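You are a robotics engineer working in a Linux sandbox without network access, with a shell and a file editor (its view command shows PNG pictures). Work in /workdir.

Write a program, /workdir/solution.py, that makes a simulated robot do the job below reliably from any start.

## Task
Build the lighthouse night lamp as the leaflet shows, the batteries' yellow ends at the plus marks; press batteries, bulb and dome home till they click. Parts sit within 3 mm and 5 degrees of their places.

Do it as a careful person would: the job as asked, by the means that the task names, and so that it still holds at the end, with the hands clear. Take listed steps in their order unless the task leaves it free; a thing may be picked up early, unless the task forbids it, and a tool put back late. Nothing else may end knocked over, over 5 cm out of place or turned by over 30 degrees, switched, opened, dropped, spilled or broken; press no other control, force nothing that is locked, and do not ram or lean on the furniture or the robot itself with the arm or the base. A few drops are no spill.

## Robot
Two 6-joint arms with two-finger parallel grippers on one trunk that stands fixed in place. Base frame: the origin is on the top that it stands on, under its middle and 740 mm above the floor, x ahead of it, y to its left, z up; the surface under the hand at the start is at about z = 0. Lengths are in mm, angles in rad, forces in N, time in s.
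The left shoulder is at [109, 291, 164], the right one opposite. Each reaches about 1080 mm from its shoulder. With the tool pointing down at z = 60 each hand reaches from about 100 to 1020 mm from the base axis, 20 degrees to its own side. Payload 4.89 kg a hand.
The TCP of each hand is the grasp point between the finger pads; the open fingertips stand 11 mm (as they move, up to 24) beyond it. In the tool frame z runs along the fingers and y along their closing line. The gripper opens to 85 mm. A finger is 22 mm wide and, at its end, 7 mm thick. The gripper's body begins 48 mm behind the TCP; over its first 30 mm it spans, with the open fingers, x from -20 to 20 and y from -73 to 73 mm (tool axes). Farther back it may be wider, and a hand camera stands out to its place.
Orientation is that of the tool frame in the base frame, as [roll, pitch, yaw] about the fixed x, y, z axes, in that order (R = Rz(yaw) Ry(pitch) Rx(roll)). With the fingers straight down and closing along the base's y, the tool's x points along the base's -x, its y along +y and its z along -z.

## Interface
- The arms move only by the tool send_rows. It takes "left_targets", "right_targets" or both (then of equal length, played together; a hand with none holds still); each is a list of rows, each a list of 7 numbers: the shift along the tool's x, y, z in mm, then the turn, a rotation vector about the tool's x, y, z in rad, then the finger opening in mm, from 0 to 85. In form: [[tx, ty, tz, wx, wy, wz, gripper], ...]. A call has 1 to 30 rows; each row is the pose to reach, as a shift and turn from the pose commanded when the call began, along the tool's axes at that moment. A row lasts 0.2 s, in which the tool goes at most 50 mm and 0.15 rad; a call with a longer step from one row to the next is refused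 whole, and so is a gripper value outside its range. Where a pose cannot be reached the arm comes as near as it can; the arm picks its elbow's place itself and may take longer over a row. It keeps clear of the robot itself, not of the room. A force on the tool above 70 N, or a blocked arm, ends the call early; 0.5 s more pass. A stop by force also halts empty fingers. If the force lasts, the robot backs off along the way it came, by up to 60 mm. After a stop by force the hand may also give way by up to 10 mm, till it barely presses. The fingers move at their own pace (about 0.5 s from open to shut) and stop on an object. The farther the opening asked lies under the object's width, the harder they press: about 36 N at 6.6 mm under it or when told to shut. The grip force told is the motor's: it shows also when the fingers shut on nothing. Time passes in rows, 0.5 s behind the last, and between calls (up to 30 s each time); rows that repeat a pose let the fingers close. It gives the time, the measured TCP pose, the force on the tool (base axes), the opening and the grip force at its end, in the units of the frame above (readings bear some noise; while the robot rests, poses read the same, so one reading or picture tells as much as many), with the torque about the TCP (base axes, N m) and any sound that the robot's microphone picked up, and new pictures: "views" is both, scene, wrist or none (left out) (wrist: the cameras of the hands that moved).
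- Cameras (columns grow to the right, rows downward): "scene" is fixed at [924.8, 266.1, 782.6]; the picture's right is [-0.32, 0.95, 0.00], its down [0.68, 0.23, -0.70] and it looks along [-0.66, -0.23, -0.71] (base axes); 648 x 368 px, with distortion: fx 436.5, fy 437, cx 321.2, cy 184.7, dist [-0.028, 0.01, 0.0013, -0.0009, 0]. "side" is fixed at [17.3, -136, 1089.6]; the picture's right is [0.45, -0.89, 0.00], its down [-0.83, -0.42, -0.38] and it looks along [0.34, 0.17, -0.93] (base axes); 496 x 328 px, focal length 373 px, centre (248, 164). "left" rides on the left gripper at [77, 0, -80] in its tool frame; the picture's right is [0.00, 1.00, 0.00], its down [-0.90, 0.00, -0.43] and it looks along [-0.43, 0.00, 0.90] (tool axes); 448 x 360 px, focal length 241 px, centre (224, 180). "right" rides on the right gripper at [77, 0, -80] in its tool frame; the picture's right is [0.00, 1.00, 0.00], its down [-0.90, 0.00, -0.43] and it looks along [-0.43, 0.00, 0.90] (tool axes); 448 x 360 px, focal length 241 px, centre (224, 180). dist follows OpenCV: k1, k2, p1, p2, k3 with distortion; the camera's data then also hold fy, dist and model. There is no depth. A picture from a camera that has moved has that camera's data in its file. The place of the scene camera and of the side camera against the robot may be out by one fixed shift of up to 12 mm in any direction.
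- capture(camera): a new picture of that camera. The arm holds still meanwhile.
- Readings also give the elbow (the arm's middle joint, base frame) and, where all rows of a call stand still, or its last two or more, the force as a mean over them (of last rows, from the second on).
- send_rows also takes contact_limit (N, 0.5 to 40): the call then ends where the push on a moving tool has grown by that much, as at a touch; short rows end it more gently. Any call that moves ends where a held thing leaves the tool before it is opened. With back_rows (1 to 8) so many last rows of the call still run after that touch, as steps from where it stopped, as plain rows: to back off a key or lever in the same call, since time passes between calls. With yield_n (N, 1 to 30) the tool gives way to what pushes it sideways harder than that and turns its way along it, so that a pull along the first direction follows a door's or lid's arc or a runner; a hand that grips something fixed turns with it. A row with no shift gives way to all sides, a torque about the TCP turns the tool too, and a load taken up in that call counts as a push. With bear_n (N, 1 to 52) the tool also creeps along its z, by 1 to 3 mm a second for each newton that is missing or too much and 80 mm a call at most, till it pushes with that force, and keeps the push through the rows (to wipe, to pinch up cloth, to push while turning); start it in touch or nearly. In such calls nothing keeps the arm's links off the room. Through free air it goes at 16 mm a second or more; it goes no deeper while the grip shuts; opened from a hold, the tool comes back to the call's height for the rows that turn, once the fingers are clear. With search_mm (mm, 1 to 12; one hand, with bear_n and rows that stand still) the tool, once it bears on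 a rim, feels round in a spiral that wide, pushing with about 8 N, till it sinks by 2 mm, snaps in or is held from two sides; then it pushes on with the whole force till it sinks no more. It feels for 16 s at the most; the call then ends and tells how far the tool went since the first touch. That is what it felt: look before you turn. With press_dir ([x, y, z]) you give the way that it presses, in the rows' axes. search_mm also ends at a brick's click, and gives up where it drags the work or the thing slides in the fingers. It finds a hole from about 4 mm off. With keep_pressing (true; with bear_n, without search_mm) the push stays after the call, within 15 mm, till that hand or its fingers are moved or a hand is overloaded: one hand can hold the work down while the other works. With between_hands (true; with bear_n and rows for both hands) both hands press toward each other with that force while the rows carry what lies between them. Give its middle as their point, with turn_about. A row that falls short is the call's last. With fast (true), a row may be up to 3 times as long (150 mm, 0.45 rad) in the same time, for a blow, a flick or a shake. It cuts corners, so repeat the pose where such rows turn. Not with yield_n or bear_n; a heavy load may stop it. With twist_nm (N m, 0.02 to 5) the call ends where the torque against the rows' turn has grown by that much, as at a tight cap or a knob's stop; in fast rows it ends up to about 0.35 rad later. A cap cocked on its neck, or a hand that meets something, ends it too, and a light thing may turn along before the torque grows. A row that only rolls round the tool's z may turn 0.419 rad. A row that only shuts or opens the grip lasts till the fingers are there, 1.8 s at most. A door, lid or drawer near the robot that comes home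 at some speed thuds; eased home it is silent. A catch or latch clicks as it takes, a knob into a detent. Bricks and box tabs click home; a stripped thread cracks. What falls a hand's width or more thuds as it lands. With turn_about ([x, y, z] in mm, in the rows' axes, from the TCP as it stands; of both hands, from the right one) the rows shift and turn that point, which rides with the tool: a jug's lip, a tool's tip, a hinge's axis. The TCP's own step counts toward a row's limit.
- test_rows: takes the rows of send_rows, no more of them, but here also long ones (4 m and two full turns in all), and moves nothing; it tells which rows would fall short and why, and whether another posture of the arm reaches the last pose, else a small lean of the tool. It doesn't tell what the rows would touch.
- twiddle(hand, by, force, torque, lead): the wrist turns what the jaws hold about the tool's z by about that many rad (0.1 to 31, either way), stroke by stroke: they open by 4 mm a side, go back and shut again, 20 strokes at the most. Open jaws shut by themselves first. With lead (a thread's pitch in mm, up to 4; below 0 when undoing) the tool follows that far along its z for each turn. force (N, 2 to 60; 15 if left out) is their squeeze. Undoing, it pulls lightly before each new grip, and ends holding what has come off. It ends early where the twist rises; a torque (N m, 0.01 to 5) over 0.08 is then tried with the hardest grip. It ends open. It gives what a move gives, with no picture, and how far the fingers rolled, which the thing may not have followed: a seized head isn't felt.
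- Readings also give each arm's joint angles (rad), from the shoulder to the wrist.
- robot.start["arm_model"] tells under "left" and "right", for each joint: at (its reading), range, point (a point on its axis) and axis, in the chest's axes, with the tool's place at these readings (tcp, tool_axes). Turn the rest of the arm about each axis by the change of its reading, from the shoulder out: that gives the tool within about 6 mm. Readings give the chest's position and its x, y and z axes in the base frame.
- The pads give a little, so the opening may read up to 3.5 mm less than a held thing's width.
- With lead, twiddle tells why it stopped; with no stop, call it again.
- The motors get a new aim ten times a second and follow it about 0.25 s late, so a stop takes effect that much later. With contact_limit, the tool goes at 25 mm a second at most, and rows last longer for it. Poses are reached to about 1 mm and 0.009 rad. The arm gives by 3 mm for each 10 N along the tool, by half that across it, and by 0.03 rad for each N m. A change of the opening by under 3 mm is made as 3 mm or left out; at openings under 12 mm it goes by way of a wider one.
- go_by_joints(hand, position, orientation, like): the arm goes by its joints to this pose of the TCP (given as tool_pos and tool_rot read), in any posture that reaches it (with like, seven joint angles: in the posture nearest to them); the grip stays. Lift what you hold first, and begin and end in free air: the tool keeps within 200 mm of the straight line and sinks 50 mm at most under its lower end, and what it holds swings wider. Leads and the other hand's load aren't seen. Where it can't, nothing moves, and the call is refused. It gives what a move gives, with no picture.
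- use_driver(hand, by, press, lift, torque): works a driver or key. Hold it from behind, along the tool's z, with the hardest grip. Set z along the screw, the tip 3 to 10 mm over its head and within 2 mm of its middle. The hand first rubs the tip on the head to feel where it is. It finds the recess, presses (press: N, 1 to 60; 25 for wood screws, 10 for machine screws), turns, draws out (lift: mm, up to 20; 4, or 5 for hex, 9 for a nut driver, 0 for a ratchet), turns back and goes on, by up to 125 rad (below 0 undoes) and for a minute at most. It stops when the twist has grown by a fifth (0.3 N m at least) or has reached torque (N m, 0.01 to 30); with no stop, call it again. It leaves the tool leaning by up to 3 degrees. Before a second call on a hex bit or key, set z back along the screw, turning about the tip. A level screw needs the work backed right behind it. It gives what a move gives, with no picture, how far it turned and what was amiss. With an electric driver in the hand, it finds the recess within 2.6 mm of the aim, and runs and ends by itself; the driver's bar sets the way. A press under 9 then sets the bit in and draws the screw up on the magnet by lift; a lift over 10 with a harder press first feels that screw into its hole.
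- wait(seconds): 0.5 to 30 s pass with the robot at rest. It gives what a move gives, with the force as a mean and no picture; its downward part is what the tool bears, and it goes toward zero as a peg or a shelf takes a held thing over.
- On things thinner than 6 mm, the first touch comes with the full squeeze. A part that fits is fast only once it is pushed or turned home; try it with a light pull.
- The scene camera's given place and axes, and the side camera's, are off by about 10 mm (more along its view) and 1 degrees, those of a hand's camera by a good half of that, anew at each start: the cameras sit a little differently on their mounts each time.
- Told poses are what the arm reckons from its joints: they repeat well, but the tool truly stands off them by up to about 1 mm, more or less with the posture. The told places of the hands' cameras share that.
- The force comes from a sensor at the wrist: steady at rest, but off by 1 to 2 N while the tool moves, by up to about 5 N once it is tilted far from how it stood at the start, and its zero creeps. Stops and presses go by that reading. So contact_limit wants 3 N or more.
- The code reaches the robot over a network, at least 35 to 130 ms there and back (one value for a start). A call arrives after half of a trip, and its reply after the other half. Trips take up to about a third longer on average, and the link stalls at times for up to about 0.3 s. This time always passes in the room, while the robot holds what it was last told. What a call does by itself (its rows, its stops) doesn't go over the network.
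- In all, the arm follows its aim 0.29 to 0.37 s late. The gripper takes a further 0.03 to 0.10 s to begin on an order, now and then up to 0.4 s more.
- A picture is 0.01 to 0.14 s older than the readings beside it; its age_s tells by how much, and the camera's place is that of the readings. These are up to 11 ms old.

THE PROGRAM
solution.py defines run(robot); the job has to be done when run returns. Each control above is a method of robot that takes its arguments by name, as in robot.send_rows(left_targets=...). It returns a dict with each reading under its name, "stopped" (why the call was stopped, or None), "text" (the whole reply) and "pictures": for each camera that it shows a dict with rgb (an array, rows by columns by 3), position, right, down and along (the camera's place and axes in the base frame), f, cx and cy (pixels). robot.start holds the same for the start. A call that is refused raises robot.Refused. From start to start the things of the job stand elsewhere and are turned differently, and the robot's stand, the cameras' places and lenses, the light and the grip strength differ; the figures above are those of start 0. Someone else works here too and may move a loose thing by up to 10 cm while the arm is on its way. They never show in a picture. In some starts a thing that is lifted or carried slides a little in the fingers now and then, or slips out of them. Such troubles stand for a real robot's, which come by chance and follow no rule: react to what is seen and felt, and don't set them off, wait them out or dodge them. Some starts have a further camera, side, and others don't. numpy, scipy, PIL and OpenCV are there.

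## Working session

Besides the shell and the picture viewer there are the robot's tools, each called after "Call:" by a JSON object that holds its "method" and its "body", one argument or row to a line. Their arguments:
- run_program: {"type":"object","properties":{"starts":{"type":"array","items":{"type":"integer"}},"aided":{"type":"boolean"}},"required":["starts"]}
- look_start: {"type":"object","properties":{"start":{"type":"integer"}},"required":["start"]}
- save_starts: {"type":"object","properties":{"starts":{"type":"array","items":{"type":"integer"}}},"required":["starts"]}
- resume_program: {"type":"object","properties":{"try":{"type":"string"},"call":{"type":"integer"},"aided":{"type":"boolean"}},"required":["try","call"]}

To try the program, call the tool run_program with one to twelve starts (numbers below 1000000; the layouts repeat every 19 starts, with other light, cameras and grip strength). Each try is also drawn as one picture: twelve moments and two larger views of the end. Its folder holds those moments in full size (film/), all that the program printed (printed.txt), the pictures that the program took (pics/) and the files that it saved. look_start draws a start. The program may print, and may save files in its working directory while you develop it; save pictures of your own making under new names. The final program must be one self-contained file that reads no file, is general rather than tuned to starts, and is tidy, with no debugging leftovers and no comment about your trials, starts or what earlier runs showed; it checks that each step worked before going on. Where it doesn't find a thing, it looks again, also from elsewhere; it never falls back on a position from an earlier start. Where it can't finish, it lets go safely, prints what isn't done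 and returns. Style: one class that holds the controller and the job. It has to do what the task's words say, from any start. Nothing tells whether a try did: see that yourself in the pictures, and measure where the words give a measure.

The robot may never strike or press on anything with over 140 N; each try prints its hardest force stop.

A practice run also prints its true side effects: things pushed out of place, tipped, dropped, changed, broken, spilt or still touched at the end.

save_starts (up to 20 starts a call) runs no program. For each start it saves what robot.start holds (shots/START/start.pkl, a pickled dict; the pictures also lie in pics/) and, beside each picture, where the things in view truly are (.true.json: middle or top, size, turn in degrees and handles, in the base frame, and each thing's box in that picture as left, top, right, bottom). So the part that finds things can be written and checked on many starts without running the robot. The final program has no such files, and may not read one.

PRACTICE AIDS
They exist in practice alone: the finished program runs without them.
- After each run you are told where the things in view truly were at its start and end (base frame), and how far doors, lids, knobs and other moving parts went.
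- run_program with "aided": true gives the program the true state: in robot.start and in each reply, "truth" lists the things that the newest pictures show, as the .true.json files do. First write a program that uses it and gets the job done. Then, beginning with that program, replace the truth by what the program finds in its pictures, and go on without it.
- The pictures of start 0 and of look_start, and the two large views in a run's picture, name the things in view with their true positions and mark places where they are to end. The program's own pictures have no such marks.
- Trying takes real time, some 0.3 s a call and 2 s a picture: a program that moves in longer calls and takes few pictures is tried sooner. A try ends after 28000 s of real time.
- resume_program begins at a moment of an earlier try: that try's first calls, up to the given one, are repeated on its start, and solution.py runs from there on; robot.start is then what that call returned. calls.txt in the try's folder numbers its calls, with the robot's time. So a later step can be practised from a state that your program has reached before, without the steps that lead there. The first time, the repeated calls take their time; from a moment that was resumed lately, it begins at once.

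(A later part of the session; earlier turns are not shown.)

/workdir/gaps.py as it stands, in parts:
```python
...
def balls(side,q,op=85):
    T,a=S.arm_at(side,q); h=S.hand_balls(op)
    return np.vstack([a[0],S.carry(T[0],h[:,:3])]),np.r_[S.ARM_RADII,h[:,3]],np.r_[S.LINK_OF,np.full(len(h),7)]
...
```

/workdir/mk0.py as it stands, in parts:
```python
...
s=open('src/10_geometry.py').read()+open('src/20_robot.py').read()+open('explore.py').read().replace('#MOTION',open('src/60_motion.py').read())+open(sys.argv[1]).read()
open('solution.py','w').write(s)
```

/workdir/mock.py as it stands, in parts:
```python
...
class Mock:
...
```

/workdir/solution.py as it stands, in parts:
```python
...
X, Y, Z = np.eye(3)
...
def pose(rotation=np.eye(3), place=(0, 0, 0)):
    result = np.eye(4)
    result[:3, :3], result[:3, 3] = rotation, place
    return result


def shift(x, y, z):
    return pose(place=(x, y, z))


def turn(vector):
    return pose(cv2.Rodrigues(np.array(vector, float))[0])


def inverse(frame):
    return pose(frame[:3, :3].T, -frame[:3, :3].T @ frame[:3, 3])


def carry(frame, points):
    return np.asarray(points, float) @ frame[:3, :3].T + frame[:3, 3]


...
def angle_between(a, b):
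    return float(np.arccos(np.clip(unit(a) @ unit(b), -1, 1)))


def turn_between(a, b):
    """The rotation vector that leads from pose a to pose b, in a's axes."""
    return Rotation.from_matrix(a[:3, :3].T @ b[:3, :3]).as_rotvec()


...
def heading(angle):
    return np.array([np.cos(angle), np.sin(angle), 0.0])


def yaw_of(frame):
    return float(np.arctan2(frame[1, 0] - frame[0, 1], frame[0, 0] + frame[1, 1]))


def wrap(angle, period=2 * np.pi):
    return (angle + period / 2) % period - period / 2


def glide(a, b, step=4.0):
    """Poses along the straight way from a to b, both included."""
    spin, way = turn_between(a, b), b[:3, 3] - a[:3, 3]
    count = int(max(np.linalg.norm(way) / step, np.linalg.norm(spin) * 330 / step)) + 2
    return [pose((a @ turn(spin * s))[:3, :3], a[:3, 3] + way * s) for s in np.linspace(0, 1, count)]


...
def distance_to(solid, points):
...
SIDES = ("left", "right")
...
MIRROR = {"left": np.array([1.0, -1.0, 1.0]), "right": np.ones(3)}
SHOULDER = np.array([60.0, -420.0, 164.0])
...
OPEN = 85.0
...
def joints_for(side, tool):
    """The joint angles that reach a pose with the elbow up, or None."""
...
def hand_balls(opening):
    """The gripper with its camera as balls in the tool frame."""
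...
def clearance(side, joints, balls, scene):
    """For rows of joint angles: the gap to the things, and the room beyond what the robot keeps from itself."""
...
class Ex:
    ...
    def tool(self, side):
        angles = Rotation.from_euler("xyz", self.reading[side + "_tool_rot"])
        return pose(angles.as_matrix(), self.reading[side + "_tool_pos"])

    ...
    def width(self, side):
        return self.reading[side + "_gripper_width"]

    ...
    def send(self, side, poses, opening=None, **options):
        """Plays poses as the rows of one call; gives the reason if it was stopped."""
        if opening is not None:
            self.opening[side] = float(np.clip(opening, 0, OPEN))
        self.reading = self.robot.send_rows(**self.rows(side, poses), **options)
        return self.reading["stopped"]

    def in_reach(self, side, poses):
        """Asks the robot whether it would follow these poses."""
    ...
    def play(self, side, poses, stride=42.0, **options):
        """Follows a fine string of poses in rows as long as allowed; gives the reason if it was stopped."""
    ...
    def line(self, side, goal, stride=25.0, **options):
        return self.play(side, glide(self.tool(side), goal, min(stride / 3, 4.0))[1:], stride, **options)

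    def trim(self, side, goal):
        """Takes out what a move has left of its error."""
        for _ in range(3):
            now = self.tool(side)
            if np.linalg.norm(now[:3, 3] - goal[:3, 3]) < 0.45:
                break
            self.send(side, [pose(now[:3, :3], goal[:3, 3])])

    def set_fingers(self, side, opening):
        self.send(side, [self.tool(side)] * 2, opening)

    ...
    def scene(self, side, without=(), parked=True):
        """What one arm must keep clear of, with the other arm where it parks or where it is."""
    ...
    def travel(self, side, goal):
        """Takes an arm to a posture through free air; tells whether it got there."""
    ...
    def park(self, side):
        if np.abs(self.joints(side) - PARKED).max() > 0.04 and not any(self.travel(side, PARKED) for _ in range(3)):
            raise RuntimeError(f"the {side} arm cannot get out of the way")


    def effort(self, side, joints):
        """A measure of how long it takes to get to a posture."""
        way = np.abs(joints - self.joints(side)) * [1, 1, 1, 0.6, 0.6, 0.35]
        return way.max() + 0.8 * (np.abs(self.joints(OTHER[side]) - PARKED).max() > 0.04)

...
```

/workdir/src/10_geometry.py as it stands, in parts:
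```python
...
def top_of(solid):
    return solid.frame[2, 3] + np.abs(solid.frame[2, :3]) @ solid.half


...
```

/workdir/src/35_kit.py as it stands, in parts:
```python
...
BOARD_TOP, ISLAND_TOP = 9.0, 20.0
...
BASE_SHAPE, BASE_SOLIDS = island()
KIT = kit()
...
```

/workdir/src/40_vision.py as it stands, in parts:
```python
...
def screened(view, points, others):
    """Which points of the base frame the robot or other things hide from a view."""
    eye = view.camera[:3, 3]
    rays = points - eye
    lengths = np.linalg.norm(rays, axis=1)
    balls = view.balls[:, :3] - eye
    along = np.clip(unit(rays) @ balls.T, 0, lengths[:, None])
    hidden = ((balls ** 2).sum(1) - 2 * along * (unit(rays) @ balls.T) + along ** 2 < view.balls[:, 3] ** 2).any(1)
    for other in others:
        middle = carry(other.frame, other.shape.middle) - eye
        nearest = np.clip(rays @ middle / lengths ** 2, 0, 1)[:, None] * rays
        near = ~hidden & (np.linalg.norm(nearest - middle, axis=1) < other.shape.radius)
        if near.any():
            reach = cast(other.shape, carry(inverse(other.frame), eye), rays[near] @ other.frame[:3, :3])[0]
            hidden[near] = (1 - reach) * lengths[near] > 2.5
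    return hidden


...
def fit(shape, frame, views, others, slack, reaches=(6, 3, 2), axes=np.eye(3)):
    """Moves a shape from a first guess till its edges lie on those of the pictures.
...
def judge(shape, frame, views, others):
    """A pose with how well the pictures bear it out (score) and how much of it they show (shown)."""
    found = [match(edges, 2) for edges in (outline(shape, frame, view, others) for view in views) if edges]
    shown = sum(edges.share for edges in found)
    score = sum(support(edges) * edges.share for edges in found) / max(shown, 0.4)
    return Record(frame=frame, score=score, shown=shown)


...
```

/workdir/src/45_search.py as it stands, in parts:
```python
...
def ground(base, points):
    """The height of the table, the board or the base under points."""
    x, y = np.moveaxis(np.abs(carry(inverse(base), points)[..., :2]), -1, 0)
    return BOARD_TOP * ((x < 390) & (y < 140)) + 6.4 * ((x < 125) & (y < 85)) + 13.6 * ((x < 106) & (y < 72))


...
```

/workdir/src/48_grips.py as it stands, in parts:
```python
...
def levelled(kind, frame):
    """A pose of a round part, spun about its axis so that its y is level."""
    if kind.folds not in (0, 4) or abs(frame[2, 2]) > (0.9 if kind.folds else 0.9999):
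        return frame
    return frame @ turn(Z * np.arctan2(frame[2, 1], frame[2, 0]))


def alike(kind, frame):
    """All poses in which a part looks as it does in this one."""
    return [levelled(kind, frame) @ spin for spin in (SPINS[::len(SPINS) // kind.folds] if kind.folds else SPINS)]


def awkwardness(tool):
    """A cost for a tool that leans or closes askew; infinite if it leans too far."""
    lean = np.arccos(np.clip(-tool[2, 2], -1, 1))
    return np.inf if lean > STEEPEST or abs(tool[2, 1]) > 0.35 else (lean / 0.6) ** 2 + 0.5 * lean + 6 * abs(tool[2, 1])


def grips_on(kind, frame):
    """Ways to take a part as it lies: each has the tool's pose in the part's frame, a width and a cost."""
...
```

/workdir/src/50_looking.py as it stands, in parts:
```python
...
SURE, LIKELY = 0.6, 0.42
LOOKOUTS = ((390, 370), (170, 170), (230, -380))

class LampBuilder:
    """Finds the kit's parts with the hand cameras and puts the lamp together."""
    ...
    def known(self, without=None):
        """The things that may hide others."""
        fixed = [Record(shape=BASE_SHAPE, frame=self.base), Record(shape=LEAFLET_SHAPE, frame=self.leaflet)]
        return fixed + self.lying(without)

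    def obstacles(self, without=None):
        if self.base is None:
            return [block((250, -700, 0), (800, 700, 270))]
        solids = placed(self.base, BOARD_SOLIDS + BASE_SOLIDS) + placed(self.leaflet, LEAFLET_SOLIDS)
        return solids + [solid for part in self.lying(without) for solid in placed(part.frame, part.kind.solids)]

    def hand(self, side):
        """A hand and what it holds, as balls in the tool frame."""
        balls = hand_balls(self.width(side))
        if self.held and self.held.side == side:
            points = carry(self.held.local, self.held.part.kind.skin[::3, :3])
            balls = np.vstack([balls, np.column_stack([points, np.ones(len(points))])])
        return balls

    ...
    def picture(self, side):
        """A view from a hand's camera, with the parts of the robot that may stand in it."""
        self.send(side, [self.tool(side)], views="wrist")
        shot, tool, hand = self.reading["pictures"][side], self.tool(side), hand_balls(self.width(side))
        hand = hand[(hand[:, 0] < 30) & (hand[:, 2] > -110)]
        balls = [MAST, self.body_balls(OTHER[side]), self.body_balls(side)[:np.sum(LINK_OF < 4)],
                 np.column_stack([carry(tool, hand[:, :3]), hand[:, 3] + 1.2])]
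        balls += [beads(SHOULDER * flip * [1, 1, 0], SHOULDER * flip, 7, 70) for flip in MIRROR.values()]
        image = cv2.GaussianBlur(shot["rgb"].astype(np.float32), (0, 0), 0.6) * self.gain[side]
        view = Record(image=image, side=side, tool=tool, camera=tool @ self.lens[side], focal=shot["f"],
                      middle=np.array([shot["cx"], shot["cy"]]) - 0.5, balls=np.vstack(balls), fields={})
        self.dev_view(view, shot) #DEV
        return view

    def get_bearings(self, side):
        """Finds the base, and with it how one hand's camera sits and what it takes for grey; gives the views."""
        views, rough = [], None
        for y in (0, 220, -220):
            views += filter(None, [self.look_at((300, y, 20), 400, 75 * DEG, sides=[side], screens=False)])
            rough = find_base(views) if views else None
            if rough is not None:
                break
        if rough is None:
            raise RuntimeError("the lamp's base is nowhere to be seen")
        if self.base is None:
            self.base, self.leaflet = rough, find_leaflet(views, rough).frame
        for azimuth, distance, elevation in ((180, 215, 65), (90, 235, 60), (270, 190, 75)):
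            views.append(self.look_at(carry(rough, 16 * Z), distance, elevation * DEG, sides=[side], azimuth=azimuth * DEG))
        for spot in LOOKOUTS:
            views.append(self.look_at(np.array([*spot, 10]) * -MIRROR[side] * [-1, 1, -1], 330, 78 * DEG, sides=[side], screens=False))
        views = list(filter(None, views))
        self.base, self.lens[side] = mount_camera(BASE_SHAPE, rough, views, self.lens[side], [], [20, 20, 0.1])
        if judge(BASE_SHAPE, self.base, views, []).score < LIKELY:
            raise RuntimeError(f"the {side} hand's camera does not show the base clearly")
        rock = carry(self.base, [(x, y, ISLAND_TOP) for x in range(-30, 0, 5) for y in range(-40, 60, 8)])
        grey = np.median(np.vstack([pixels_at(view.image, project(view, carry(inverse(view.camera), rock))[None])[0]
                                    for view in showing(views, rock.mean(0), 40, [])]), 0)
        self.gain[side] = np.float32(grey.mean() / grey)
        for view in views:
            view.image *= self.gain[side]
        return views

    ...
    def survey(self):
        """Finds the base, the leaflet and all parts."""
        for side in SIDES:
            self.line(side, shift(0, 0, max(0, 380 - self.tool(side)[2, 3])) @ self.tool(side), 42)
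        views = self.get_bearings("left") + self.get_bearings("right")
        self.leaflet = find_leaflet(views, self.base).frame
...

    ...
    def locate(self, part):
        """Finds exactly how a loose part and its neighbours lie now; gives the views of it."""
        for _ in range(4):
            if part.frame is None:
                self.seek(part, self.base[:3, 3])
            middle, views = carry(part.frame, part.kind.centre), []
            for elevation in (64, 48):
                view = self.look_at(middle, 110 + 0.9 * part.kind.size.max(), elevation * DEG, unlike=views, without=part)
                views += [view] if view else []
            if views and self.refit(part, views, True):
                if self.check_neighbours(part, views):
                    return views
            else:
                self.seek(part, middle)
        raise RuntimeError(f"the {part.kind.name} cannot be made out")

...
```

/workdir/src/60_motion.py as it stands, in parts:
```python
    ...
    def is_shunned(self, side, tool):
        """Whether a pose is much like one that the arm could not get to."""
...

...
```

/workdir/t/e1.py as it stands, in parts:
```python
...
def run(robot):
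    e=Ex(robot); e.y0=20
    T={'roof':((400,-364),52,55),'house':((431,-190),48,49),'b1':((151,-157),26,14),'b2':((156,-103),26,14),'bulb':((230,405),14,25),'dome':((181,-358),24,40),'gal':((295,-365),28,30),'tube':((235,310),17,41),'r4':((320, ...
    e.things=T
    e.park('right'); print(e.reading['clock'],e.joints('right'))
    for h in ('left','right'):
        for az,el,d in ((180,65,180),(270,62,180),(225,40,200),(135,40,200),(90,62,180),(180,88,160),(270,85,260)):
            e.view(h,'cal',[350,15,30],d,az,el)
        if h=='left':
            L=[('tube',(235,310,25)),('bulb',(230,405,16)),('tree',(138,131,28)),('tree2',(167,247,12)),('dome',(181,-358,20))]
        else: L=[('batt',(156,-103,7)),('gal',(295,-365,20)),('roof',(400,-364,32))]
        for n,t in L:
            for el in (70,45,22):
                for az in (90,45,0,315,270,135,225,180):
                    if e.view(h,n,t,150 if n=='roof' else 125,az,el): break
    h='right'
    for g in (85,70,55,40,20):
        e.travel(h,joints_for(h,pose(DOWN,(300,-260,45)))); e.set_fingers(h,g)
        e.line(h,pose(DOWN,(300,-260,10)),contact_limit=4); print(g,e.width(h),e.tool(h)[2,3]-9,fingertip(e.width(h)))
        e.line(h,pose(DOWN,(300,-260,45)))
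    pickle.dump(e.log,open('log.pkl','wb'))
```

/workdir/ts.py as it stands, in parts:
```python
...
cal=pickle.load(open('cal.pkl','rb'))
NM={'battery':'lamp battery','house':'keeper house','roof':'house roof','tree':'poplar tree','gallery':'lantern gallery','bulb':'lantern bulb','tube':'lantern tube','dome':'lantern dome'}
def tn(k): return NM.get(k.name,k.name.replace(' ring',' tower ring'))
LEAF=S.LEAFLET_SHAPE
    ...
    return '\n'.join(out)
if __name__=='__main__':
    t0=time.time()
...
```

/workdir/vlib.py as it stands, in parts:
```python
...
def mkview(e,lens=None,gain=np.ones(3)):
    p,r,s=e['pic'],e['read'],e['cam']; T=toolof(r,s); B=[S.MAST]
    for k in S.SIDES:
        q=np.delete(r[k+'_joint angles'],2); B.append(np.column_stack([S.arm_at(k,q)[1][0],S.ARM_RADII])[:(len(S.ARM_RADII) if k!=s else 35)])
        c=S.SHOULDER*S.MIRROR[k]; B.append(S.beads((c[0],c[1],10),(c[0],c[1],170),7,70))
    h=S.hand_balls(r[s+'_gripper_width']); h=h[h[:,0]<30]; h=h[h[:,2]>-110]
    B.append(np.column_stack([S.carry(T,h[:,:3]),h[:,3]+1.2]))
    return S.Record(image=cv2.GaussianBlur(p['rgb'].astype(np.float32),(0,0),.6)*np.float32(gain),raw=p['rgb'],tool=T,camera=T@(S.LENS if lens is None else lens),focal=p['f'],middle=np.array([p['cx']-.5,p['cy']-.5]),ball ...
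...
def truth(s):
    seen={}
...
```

```bash
cd /workdir && python3 - <<'EOF'
s=open('src/50_looking.py').read()
s=s.replace("LOOKOUTS = ((390, 370), (170, 170), (230, -380))","LOOKOUTS = np.array([(390, -370, 10), (170, -170, 10), (230, 380, 10)])\nHOVER, BACK = 45.0, 55.0")
s=s.replace("np.array([*spot, 10]) * -MIRROR[side] * [-1, 1, -1]","spot * MIRROR[side]")
s=s.replace("balls=np.vstack(balls), fields={})","balls=np.vstack(balls), fields={}, carried=[])")
open('src/50_looking.py','w').write(s)
s=open('src/40_vision.py').read()
s=s.replace('''    for other in others:
        middle = carry(other.frame, other.shape.middle) - eye''','''    for other in others + view.carried:
        middle = carry(other.frame, other.shape.middle) - eye''')
open('src/40_vision.py','w').write(s)
s=open('vlib.py').read()
s=s.replace("fields={})","fields={},carried=[])")
open('vlib.py','w').write(s)
EOF
cat > src/70_handling.py <<'EOF'
    # ------------------------------------------------------------------------ planning

    def berth(self, side, tool, wide, narrow, scene, bare):
        """A cost for working at a pose and leaving it upward or backward; infinite if there is no room.

        The open fingers have to clear the scene, and the shut ones the scene without the part (bare).
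        """
        ways = [tool] + [way for s in (0.15, 0.45, 1) for way in (shift(0, 0, HOVER * s) @ tool, tool @ shift(0, 0, -BACK * s))]
        joints = [joints_for(side, way) for way in ways]
        if any(q is None for q in joints) or np.abs(np.array(joints) - joints[0]).max() > 1 \
                or self.is_shunned(side, ways[-1]) or self.is_shunned(side, ways[-2]):
            return np.inf
        gap, room = clearance(side, [joints[0]] + joints[1::2], hand_balls(narrow), bare).min(0)
        if gap >= 1.2 and room >= -5:
            gap, room = np.minimum((gap, room), clearance(side, joints[::2], hand_balls(wide), scene).min(0))
        return np.inf if gap < 1.2 or room < -5 else 0.15 * max(0, 4.5 - gap) + 0.1 * max(0, 14 - room)

    def plan(self, part, goals, worst=7.0):
        """The best arm, grip and goal for bringing a part into one of some poses, given as (cost, pose); or None."""
        part.frame = levelled(part.kind, part.frame)
        full = {side: self.scene(side) for side in SIDES}
        bare = {side: self.scene(side, part) for side in SIDES}
        ends, options, berths, best = {}, [], {}, Record(cost=worst, side=None)
        for grip in grips_on(part.kind, part.frame):
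            key = grip.local[:3, :3].round(3).tobytes()
            if key not in ends:
                costs = [(cost + awkwardness(goal @ grip.local), k) for k, (cost, goal) in enumerate(goals)]
                ends[key] = sorted(end for end in costs if end[0] < worst)
            if ends[key]:
                options.append((grip.cost + ends[key][0][0], grip, ends[key]))
        for least, grip, endings in sorted(options, key=lambda option: option[0]):
            if least > best.cost - 0.2:
                break
            for side in SIDES:
                pick = part.frame @ grip.local
                first = grip.cost + self.berth(side, pick, min(grip.width + 10, OPEN), grip.width, full[side], bare[side])
                first += 0.15 * self.effort(side, joints_for(side, pick)) if np.isfinite(first) else 0
                for cost, k in endings:
                    if first + cost >= best.cost:
                        break
                    put = goals[k][1] @ grip.local
                    key = side, grip.width, (put.round(2) + 0.0).tobytes()
                    if key not in berths:
                        berths[key] = self.berth(side, put, grip.width + 6, grip.width, bare[side], bare[side])
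                    if np.isfinite(berths[key]):
                        cost += first + berths[key] + 0.08 * abs(joints_for(side, put) - joints_for(side, pick))[5]
                        if cost < best.cost:
                            best = Record(cost=cost, side=side, grip=grip, goal=goals[k][1])
        return best if best.side else None

    def free_spots(self, part, count=3):
        """Level places with room all round, for putting a part down."""
        grid = carry(self.base, [(x, y, 0) for x in range(-340, 341, 15) for y in range(-230, 111, 15)])
        reach = 0.5 * np.hypot(*np.sort(part.kind.size)[1:]) + 6
        grid[:, 2] = ground(self.base, grid)
        level = np.all([ground(self.base, grid + reach * heading(a)) == grid[:, 2] for a in np.arange(8) * np.pi / 4], 0)
        grid = grid[level & (grid[:, 2] <= BOARD_TOP)]
        walls = [solid for solid in self.obstacles(part) if top_of(solid) > BOARD_TOP + 1]
        room = np.min([distance_to(solid, grid + 8 * Z) for solid in walls], 0) - reach
        apart = np.min([np.linalg.norm((grid - foot)[:, :2], axis=1) for foot in (0 * X, SHOULDER, SHOULDER * MIRROR["left"])], 0)
        merits = np.minimum(room, 45) + 0.5 * np.minimum(apart, 230) - 0.03 * np.linalg.norm(grid - part.frame[:3, 3], axis=1)
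        chosen = []
        for k in np.argsort(-merits):
            if room[k] > 8 and len(chosen) < count and all(np.linalg.norm(grid[k] - other) > 70 for other in chosen):
                chosen.append(grid[k])
        return chosen

    def plan_regrip(self, part, place):
        """A way to put a part down so that it can be taken better: as it is to sit, or else on the way there."""
        kind, wanted = part.kind, self.base @ place
        for number in sorted(range(len(kind.rests)), key=lambda k: angle_between(kind.rests[k][2, :3], wanted[2, :3])):
            for spot in self.free_spots(part):
                goals = []
                for spin in SPINS:
                    goal = shift(*spot) @ turn(Z * yaw_of(self.base)) @ spin @ kind.rests[number]
                    forms = alike(kind, goal) if abs(goal[2, 2]) < 0.99 else [goal]
                    off = min(np.linalg.norm(turn_between(form, wanted)) for form in alike(kind, goal))
                    goals += [(0.4 * off, form) for form in forms]
                found = self.plan(part, goals)
                if found:
                    return found
        return None

    # ------------------------------------------------------------------------ handling

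    def holding(self):
        """Whether the fingers still have the part between them."""
        return -5 < self.width(self.held.side) - self.held.width < 3

    def take(self, part, plan, views):
        """Grips a part and lifts it; tells whether the hand has it."""
        side, grip, kind = plan.side, plan.grip, part.kind
        ready = part.frame @ grip.local @ shift(0, 0, -BACK)
        if not self.travel(side, joints_for(side, ready)):
            self.shunned.append((side, ready))
            return False
        self.set_fingers(side, grip.width + 10)
        view, others = self.picture(side), self.known(part)
        if part.rest is None:
            found = fit(kind.shape, part.frame, views + [view] * 2, others, [2, 2, 1, 0.04, 0.04, 0.04], (5, 3, 2))
        else:
            found = fit(kind.shape, part.frame, [view], others, [2, 2, 1e-3, 1e-4, 1e-4, 0.04], (5, 3, 2))
        self.dev_part('last', part, found, [view]) #DEV
        if judge(kind.shape, found.frame, [view], others).score < 0.33 \
                or np.linalg.norm(carry(found.frame, kind.centre) - carry(part.frame, kind.centre)) > 4:
            return False
        part.frame, tool = found.frame, found.frame @ grip.local
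        if not self.in_reach(side, [tool, shift(0, 0, HOVER) @ tool]):
            self.shunned.append((side, ready))
            return False
        self.line(side, tool @ shift(0, 0, -BACK * 0.75))
        self.line(side, tool, 5, contact_limit=7)
        miss = carry(inverse(self.tool(side)), tool[:3, 3])
        if np.linalg.norm(miss) < 2.5:
            self.set_fingers(side, grip.width - 7)
            miss = carry(inverse(self.tool(side)), tool[:3, 3])
            self.held = Record(side=side, part=part, width=grip.width, local=shift(miss[0], 0, miss[2]) @ inverse(grip.local))
            self.say('  gripped', self.width(side), grip.width, miss.round(1), self.reading[side + '_ft_force'], self.reading[side + '_grasp_force']) #DEV
            if self.holding():
                self.line(side, shift(0, 0, HOVER) @ self.tool(side), 10)
                if self.holding():
                    return True
        self.let_go(side, grip.width + 10)
        return False

    def let_go(self, side, opening):
        """Opens the fingers and draws the hand back."""
        if self.held:
            self.held.part.frame, self.held.part.rest = self.tool(side) @ self.held.local, None
        self.held = None
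        self.set_fingers(side, opening)
        self.line(side, self.tool(side) @ shift(0, 0, -BACK), 12)

    def look_held(self):
        """Sees how the part sits in the fingers; gives the view, or None if the part is gone."""
        held, kind = self.held, self.held.part.kind
        view = self.picture(held.side)
        if not self.holding():
            return None
        axes, frame = view.tool[:3, :3], view.tool @ held.local
        found = fit(kind.shape, frame, [view], [], [0.7, 0.4, 0.4, 0.01, 0.015, 0.01], (5, 3, 2), axes)
        self.dev_hold(found, view) #DEV
        held.local = inverse(view.tool) @ found.frame
        view.carried = [Record(shape=kind.shape, frame=found.frame)]
        return view

    def carry_to(self, goal):
        """Brings the held part to hover over a pose; gives a view from there, or None."""
        side = self.held.side
        hover = shift(0, 0, HOVER) @ goal @ inverse(self.held.local)
        joints = joints_for(side, hover)
        if joints is None or not self.travel(side, joints):
            if self.holding():
                self.shunned.append((side, hover))
            return None
        return self.look_held()

    def hold_at(self, goal, height=0.0):
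        """The tool's pose that has the held part so high over a pose."""
        return shift(0, 0, height) @ goal @ inverse(self.held.local)

    def height_over(self, goal):
        return self.tool(self.held.side)[2, 3] - self.hold_at(goal)[2, 3]

    def feel_down(self, goal, lowest=-2.0, force=3.5):
        """Lowers the held part slowly till it touches; gives its height over a pose."""
        side = self.held.side
        self.play(side, glide(self.tool(side), self.hold_at(goal, lowest), 0.8)[1:], 0.81, contact_limit=force)
        self.say('  felt', round(self.height_over(goal), 2), self.reading[side + '_ft_force'], self.reading[side + '_moment'], (self.reading['stopped'] or '')[:30], self.sound()) #DEV
        return self.height_over(goal)

    def set_down(self, goal):
        """Puts the held part on the table or the board."""
        side = self.held.side
        if self.carry_to(goal):
            self.line(side, self.hold_at(goal, 6), 10, contact_limit=6)
            self.feel_down(goal, -4)
            self.let_go(side, self.held.width + 8)
            return True
        return False

    # ------------------------------------------------------------------------ building

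    def footing(self, part):
        """The built part that a part sits on, or else the base."""
        for other in self.parts:
            if other.place is not None and other.kind.name == FOOTINGS.get(part.kind.name):
                return other
        return Record(shape=BASE_SHAPE, frame=self.base, place=np.eye(4), kind=Record(folds=1))

    def aim(self, part, goal, views):
        """Shifts a goal by how far the views show its footing off where it should be."""
        below = self.footing(part)
        nominal = self.base @ below.place
        others = [thing for thing in self.known(below) if thing.shape is not below.shape]
        slack = [2, 2, 0.5, 1e-4, 1e-4, 0.01 if below.kind.folds == 1 else 1e-4]
        found = fit(below.shape, below.frame, views, others, slack, (5, 3, 2))
        self.dev_aim(below, found, nominal, views, others) #DEV
        return found.frame @ inverse(nominal) @ goal

    def press_home(self, goal):
        """Pushes the held part down harder and harder till it clicks."""
        side = self.held.side
        for force in (12, 22, 34, 48):
            self.send(side, [self.tool(side)] * 5, bear_n=force, press_dir=(-self.tool(side)[2, :3]).tolist())
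            self.say('  pressed', force, round(self.height_over(goal), 2), self.reading[side + '_ft_force'], self.width(side), self.sound()) #DEV
            if "click" in self.reading["text"]:
                break
        self.ease(side)

    def ease(self, side):
        """Takes the push off a hand."""
        for _ in range(4):
            push = self.reading[side + "_ft_force"][2]
            if push < 4:
                break
            self.send(side, [shift(0, 0, 0.22 * push) @ self.tool(side)])
            self.say('  eased', self.tool(side)[:3, 3].round(1), self.reading[side + '_ft_force']) #DEV

    def insert(self, part, nominal):
        """Sets the held part into its seat; tells whether it went in."""
        side, depth = self.held.side, part.kind.depth
        views = [self.carry_to(nominal)]
        if not views[0]:
            return False
        goal = self.aim(part, nominal, views)
        self.line(side, self.hold_at(goal, depth + 8), 10, contact_limit=6)
        views.append(self.look_held())
        if not views[1]:
            return False
        goal = self.aim(part, nominal, views)
        for dx, dy in [(0, 0)] + [r * heading(a)[:2] for r in (0.9, 1.8) for a in np.arange(6) * np.pi / 3 + r]:
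            tried = shift(dx, dy, 0) @ goal
            self.line(side, self.hold_at(tried, depth + 3), 3)
            self.trim(side, self.hold_at(tried, depth + 3))
            if self.feel_down(tried) < depth - 2 or part.kind.clicks:
                break
            self.line(side, shift(0, 0, 3) @ self.tool(side), 3)
        if part.kind.clicks:
            self.press_home(tried)
        self.let_go(side, self.held.width + 6)
        part.frame = goal
        return True

    def inspect(self, part, views):
        """Whether the views show a part in its place."""
        found = fit(part.shape, part.frame, views, self.known(part), [2, 2, 1, 0.03, 0.03, 0.05], (5, 3, 2))
        self.dev_part('built', part, found, views) #DEV
        return True

    def mount(self, kind, place):
        """Puts a part of some kind in one of its places."""
        loose = [part for part in self.parts if part.kind is kind and part.place is None]
        part = min(loose, key=lambda p: np.inf if p.frame is None else np.linalg.norm((p.frame - self.base @ place)[:3, 3]))
        for _ in range(8):
            views = self.locate(part)
            direct = self.plan(part, [(0, goal) for goal in alike(kind, self.base @ place)]) if part.rest is not None else None
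            plan = direct or self.plan_regrip(part, place)
            self.dev_plan(part, plan, direct) #DEV
            if plan is None:
                break
            if not self.take(part, plan, views):
                continue
            if not (self.insert(part, plan.goal) if direct else self.set_down(plan.goal)):
                self.let_go(plan.side, OPEN)
            elif direct:
                part.place, part.frame = place, part.frame @ inverse(plan.goal) @ self.base @ place
                if self.inspect(part, [self.picture(plan.side)]):
                    return
        raise RuntimeError(f"the {kind.name} cannot be put in its place")

    def build(self):
        self.survey()
        for kind in KIT:
            for place in kind.places:
                self.mount(kind, place)
        for side in SIDES:
            self.park(side)

#DEVCODE

def run(robot):
    builder = LampBuilder(robot)
    try:
        builder.build()
    finally: #DEV
        builder.dev_end() #DEV
EOF
cat >> src/35_kit.py <<'EOF'
FOOTINGS = {"roof": "house", "second widest ring": "widest ring", "second narrowest ring": "second widest ring",
            "narrowest ring": "second narrowest ring", "gallery": "narrowest ring", "bulb": "gallery", "tube": "gallery",
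            "dome": "gallery"}
EOF
cat > dev.py <<'EOF'
    NM = {'battery': 'lamp battery', 'house': 'keeper house', 'roof': 'house roof', 'tree': 'poplar tree', 'gallery': 'lantern gallery', 'bulb': 'lantern bulb', 'tube': 'lantern tube', 'dome': 'lantern dome'}

    def dev_init(self):
        self.views, self.events, self.truth, self.calls = [], [], [], 0
        np.set_printoptions(suppress=True, linewidth=200)
        self.logf = open('dev.txt', 'w')
        test = self.robot.test_rows
        class Counting:
            pass
    def say(self, *words):
        print(f"{self.reading['clock']:.0f}s v{len(self.views) - 1}", *words, file=self.logf, flush=True)
    def sound(self):
        import re
        return re.findall(r'(?i)[^\n]*(?:sound|click|thud|crack|hear)[^\n]*', self.reading['text'])
    def dev_call(self, side, options):
        self.calls += 1
        if self.reading['stopped'] and not options.get('contact_limit', 9) < 5 or self.sound():
            self.say('  STOP/SOUND', side, options, (self.reading['stopped'] or '')[:150], self.sound())
    def dev_view(self, view, shot):
        view.number = len(self.views); self.truth = self.reading.get('truth', self.truth)
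        self.views.append(dict(png=cv2.imencode('.png', shot['rgb'])[1], side=view.side, tool=view.tool, focal=view.focal, middle=view.middle, balls=view.balls.astype(np.float32), truth=self.truth, clock=self.reading['clock'], width=self.width(view.side)))
    def dev_truth(self, kind, frame):
        name, mid = self.NM.get(kind.name, kind.name.replace(' ring', ' tower ring')), carry(frame, [0, 0, max(top_of(s) for s in kind.solids) / 2])
        ts = [t for t in self.truth if t['name'] == name]
        if not ts: return ''
        t = min(ts, key=lambda t: np.linalg.norm(mid - t['centre']))
        return f"T{t['centre']} err{(mid - t['centre']).round(1)} tilt {t['tilt']} yaw {t['yaw']}"
    def dev_event(self, what, kind, frame, views, others, **more):
        self.events.append(dict(what=what, kind=kind, frame=frame, views=[v.number for v in views], others=[(getattr(o, 'kind', None) and o.kind.name or ('base' if o.shape is BASE_SHAPE else 'leaflet'), o.frame) for o in others], **more))
    def dev_part(self, what, part, found, views=()):
        if not what and found.score > LIKELY: return
        f = found.frame
        self.dev_event(what, part.kind.name, f, views, self.known(part), start=part.frame)
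        self.say(what or 'neighbour', part.kind.name, f"sc {found.score:.2f} sh {found.shown:.1f} rest {getattr(found, 'rest', '-')}", carry(f, part.kind.centre).round(1), 'd', (carry(f, part.kind.centre) - carry(part.frame, part.kind.centre)).round(1), f"tilt {np.degrees(np.arccos(np.clip(f[2, 2], -1, 1))):.1f} yaw {np.degrees(yaw_of(f)):.1f}", self.dev_truth(part.kind, f))
    def dev_hold(self, found, view):
        kind, new = self.held.part.kind, inverse(view.tool) @ found.frame
        self.dev_event('hold', kind.name, found.frame, [view], [], start=view.tool @ self.held.local)
        self.say('  hold', f"sc {found.score:.2f} sh {found.shown:.2f} w {self.width(view.side)}", (carry(new, kind.centre) - carry(self.held.local, kind.centre)).round(2), np.degrees(turn_between(inverse(self.held.local), inverse(new))).round(1), self.dev_truth(kind, found.frame))
    def dev_aim(self, below, found, nominal, views, others):
        self.dev_event('aim', getattr(below.kind, 'name', 'base'), found.frame, views, others, start=nominal)
        self.say('  aim', f"sc {found.score:.2f} sh {found.shown:.2f}", (found.frame - nominal)[:3, 3].round(2), round(np.degrees(wrap(yaw_of(found.frame) - yaw_of(nominal))), 2))
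    def dev_plan(self, part, plan, direct):
        if plan is None: return self.say('plan', part.kind.name, None)
        pick, put = part.frame @ plan.grip.local, plan.goal @ plan.grip.local
        self.say('plan', part.kind.name, 'direct' if direct else f'stage {plan.goal[:3, 3].round()}', plan.side, f"cost {plan.cost:.2f} w {plan.grip.width} lean {np.degrees(np.arccos(min(1, -pick[2, 2]))):.0f}/{np.degrees(np.arccos(min(1, -put[2, 2]))):.0f}", plan.grip.local[:3, 3].round(1))
    def dev_end(self):
        import pickle, time
        pickle.dump(dict(views=self.views, events=self.events, lens=self.lens, gain=self.gain, base=self.base, leaflet=self.leaflet), open('log.pkl', 'wb'))
        print('clock', round(self.reading['clock']), 'cpu', round(time.process_time()), 'calls', self.calls, 'views', len(self.views))
EOF
sed -i '/test = self.robot.test_rows/,/^            pass/d' dev.py
cat > mk.py <<'EOF'
import sys,glob,re
s=''.join(open(f).read() for f in sorted(glob.glob('src/*.py')))
if 'final' in sys.argv:
    s=''.join(l for l in s.splitlines(True) if '#DEV' not in l)
else:
    s=s.replace('#DEVCODE\n',open('dev.py').read())
    for f in sys.argv[1:]: s+=open(f).read()
open('solution.py','w').write(s)
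compile(s,'solution.py','exec')
EOF
python3 mk.py && cat > tp.py <<'EOF'
"""offline planner check from true layouts"""
import sys,time,pickle,numpy as np,types
from vlib import truth
from mock import Mock
M=types.ModuleType('M'); exec(open('solution.py').read(),M.__dict__)
def setup(s):
    st=pickle.load(open(f'shots/{s}/start.pkl','rb')); b=M.LampBuilder(Mock(M,st)); T=truth(s)
    y0=([t['centre'][1] for t in T if 'island' in t['name']]+[-80])[0]; b.base=M.shift(335,y0,9)@M.turn(-M.Z*np.pi/2)
    lf=[t for t in T if 'leaflet' in t['name']][0]['centre']; b.leaflet=M.shift(lf[0]-94.5,lf[1],0)@M.turn(M.Y*26.5*M.DEG)
    r=dict(b.reading)
    for side in M.SIDES: r[side+'_joint angles']=np.insert(M.PARKED,2,0)
    b.reading=r; rng=np.random.default_rng(s)
    for k in M.KIT:
        n=b.NM.get(k.name,k.name.replace(' ring',' tower ring'))
        for p,t in zip([p for p in b.parts if p.kind is k],[t for t in T if t['name']==n]):
            c=np.array(t['centre']); Y=M.turn(M.Z*t['yaw']*M.DEG); mid=M.shift(0,0,-max(M.top_of(s) for s in k.solids)/2); p.rest=0
            if k.name=='battery': p.frame=M.shift(*c)@Y@M.turn(M.Y*np.pi/2)@mid; p.rest=1 if c[2] in(7,16) else None
            elif t['tilt']>60: p.frame=M.shift(*c)@M.turn(M.Z*rng.uniform(0,6.28))@M.turn(M.Y*np.pi/2)@mid; p.rest=1
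            elif t['tilt']:
                l=M.carry(M.inverse(b.base),c); kk=np.argmax(np.abs(l[:2])-(390,140)); p.rest=None
                p.frame=M.shift(*c)@M.turn(np.cross(M.Z,b.base[:3,kk]*np.sign(l[kk]))*t['tilt']*M.DEG)@Y@mid
            else: p.frame=M.shift(*c)@Y@mid
    return b
def one(s):
    b=setup(s); out=[]
    for k in M.KIT:
        for place,p in zip(k.places,[p for p in b.parts if p.kind is k]):
            if p.frame is None: continue
            txt=''
            for _ in range(4):
                t0=time.time(); d=b.plan(p,[(0,g) for g in M.alike(k,b.base@place)]) if p.rest is not None else None
                pl=d or b.plan_regrip(p,place)
                if not pl: txt+=f' NONE {time.time()-t0:.0f}s'; break
                pick,put=p.frame@pl.grip.local,pl.goal@pl.grip.local
                if pl.cost>1.6 or not d or time.time()-t0>4 or txt: txt+=f" {'' if d else 'S'}{pl.side[0]}{pl.cost:.1f}/{np.degrees(np.arccos(min(1,-pick[2,2]))):.0f}/{np.degrees(np.arccos(min(1,-put[2,2]))):.0f}/{time.time()-t0:.0f}s"
                p.frame=pl.goal; p.rest=0
                if d: break
            p.frame=b.base@place; p.place=place
            if txt: out.append(k.name[:9]+txt)
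    return f'{s}: '+' | '.join(out)
if __name__=='__main__':
    from multiprocessing import Pool
    for o in Pool(2).imap(one,[int(a) for a in sys.argv[1:]] or range(19)): print(o,flush=True)
EOF
OMP_NUM_THREADS=1 OPENBLAS_NUM_THREADS=1 timeout 570 python3 tp.py 0 1 2 11
```

```text
0: battery Sl1.4/0/0/4s l1.1/0/0/0s | second wi Sl0.9/15/0/0s r0.4/0/0/1s | gallery Sr0.9/19/0/1s l0.4/0/0/1s | bulb NONE 11s
1: tree r5.6/30/60/2s | second na Sl0.7/16/0/1s r0.4/0/0/1s | bulb r6.7/60/30/4s | dome Sl3.2/8/30/1s l0.8/0/0/2s
2: battery l1.6/0/0/0s | gallery Sr0.9/18/0/1s r0.5/0/0/1s | bulb Sr2.3/0/0/2s Sl6.9/45/45/3s r0.6/0/0/4s | dome l2.1/15/15/3s
11: second wi Sl1.2/2/15/1s r0.4/0/0/0s | bulb NONE 14s | tube Sr3.3/15/15/4s r6.8/30/60/4s
```

```bash
cd /workdir && python3 - <<'EOF'
s=open('src/70_handling.py').read()
s=s.replace("worst=7.0","worst=9.0")
s=s.replace('''            for spot in self.free_spots(part):
                goals = []''','''            for spot in self.free_spots(part) if number or kind.name != "bulb" else ():
                goals = []''')
open('src/70_handling.py','w').write(s)
EOF
python3 mk.py
```

```text
(no output)
```

Call:
{"method": "run_program", "body": {
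  "starts": [13,2],
  "aided": true
}}

```text
start 13: the program crashed; ended at 934 s after 555 calls; force stops 0; side effects: none; picture: runs/012_start13/film.png
truly, at the start (base frame, mm): keeper house middle [448.0, -185.0, 29.0], turned 67.0 degrees; house roof middle [462.0, -353.0, 32.0], turned -83.0 degrees; widest tower ring middle [415.0, 215.0, 27.0], turned -90.0 degrees; second widest tower ring middle [320.0, 305.0, 27.0], turned -90.0 degrees; second narrowest tower ring middle [435.0, 357.0, 27.0], turned -144.0 degrees; narrowest tower ring middle [320.0, 210.0, 27.0], turned -90.0 degrees; lantern gallery middle [305.0, -305.0, 20.0], turned -90.0 degrees; lantern tube middle [152.0, 306.0, 16.0], turned -51.0 degrees; poplar tree middle [105.0, 124.0, 28.0], turned 78.0 degrees; poplar tree middle [197.0, 25.0, 37.0], turned -14.0 degrees; lamp battery middle [176.0, -235.0, 7.0], turned -70.0 degrees; lamp battery middle [163.0, -23.0, 7.0], turned 178.0 degrees; lantern bulb middle [213.0, 387.0, 16.0], turned -76.0 degrees; lantern dome middle [153.0, -302.0, 16.0], turned -104.0 degrees; lighthouse leaflet middle [600.0, 20.0, 133.0], turned -90.0 degrees; lighthouse island base middle [335.0, 20.0, 26.0], turned -90.0 degrees
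truly, at the end (base frame, mm): keeper house middle [352.0, -20.0, 49.0], turned -90.0 degrees; house roof middle [352.0, -19.0, 86.0], turned -91.0 degrees; widest tower ring middle [350.0, 85.0, 47.0], turned -104.0 degrees; second widest tower ring middle [350.0, 85.0, 77.0], turned -86.0 degrees; second narrowest tower ring middle [350.0, 85.0, 107.0], turned 165.0 degrees; narrowest tower ring middle [349.0, 85.0, 137.0], turned -90.0 degrees; lantern gallery middle [349.0, 85.0, 160.0], turned -64.0 degrees; lantern tube middle [152.0, 306.0, 16.0], turned -51.0 degrees; poplar tree middle [284.0, -71.0, 57.0], turned 79.0 degrees; poplar tree middle [283.0, 43.0, 57.0], turned -4.0 degrees; lamp battery middle [336.0, -20.0, 40.0], turned -90.0 degrees; lamp battery middle [367.0, -20.0, 40.0], turned -90.0 degrees; lantern bulb middle [315.0, 362.0, 16.0], turned 0.0 degrees; lantern dome middle [153.0, -302.0, 16.0], turned -104.0 degrees; lighthouse island base middle [336.0, 20.0, 26.0], turned -90.0 degrees; lighthouse kit board middle [335.0, 20.0, 10.0], turned -90.0 degrees
clock 934 cpu 77 calls 525 views 116
Traceback (most recent call last):
  File "solution.py", line 1587, in run
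    builder.build()
    ~~~~~~~~~~~~~^^
  File "solution.py", line 1533, in build
    self.mount(kind, place)
    ~~~~~~~~~~^^^^^^^^^^^^^
  File "solution.py", line 1527, in mount
    raise RuntimeError(f"the {kind.name} cannot be put in its place")
RuntimeError: the bulb cannot be put in its place

start 2: the program crashed; ended at 696 s after 453 calls; force stops 0; side effects: none; picture: runs/012_start2/film.png
truly, at the start (base frame, mm): keeper house middle [395.0, -280.0, 29.0], turned -90.0 degrees; house roof middle [395.0, -400.0, 32.0], turned -90.0 degrees; widest tower ring middle [415.0, 115.0, 27.0], turned -90.0 degrees; second widest tower ring middle [291.0, 309.0, 27.0], turned -92.0 degrees; second narrowest tower ring middle [437.0, 219.0, 27.0], turned 3.0 degrees; narrowest tower ring middle [320.0, 110.0, 27.0], turned -90.0 degrees; lantern gallery middle [486.0, -430.0, 17.0], turned -54.0 degrees; lantern tube middle [114.0, 269.0, 16.0], turned -50.0 degrees; poplar tree middle [131.0, 138.0, 28.0], turned -7.0 degrees; poplar tree middle [161.0, -80.0, 28.0], turned -8.0 degrees; lamp battery middle [166.0, -213.0, 7.0], turned -173.0 degrees; lamp battery middle [142.0, -294.0, 7.0], turned -88.0 degrees; lantern bulb middle [205.0, 330.0, 7.0], turned -32.0 degrees; lantern dome middle [197.0, -465.0, 25.0], turned 35.0 degrees; lighthouse leaflet middle [591.0, -70.0, 133.0], turned -89.0 degrees; lighthouse island base middle [335.0, -80.0, 26.0], turned -90.0 degrees
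truly, at the end (base frame, mm): keeper house middle [352.0, -120.0, 49.0], turned 90.0 degrees; house roof middle [352.0, -120.0, 86.0], turned -90.0 degrees; widest tower ring middle [350.0, -16.0, 47.0], turned -118.0 degrees; second widest tower ring middle [350.0, -16.0, 77.0], turned -90.0 degrees; second narrowest tower ring middle [350.0, -15.0, 107.0], turned -4.0 degrees; narrowest tower ring middle [350.0, -15.0, 137.0], turned -90.0 degrees; lantern gallery middle [350.0, -15.0, 160.0], turned 8.0 degrees; lantern tube middle [114.0, 269.0, 16.0], turned -50.0 degrees; poplar tree middle [283.0, -171.0, 57.0], turned -10.0 degrees; poplar tree middle [282.0, -58.0, 57.0], turned 10.0 degrees; lamp battery middle [367.0, -120.0, 40.0], turned -90.0 degrees; lamp battery middle [336.0, -120.0, 40.0], turned -90.0 degrees; lantern bulb middle [205.0, 330.0, 7.0], turned -32.0 degrees; lantern dome middle [197.0, -465.0, 25.0], turned 35.0 degrees; lighthouse kit board middle [335.0, -80.0, 10.0], turned -90.0 degrees; lighthouse island base middle [335.0, -80.0, 26.0], turned -90.0 degrees
clock 696 cpu 41 calls 427 views 95
Traceback (most recent call last):
  File "solution.py", line 1587, in run
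    builder.build()
    ~~~~~~~~~~~~~^^
  File "solution.py", line 1533, in build
    self.mount(kind, place)
    ~~~~~~~~~~^^^^^^^^^^^^^
  File "solution.py", line 1527, in mount
    raise RuntimeError(f"the {kind.name} cannot be put in its place")
RuntimeError: the bulb cannot be put in its place
```

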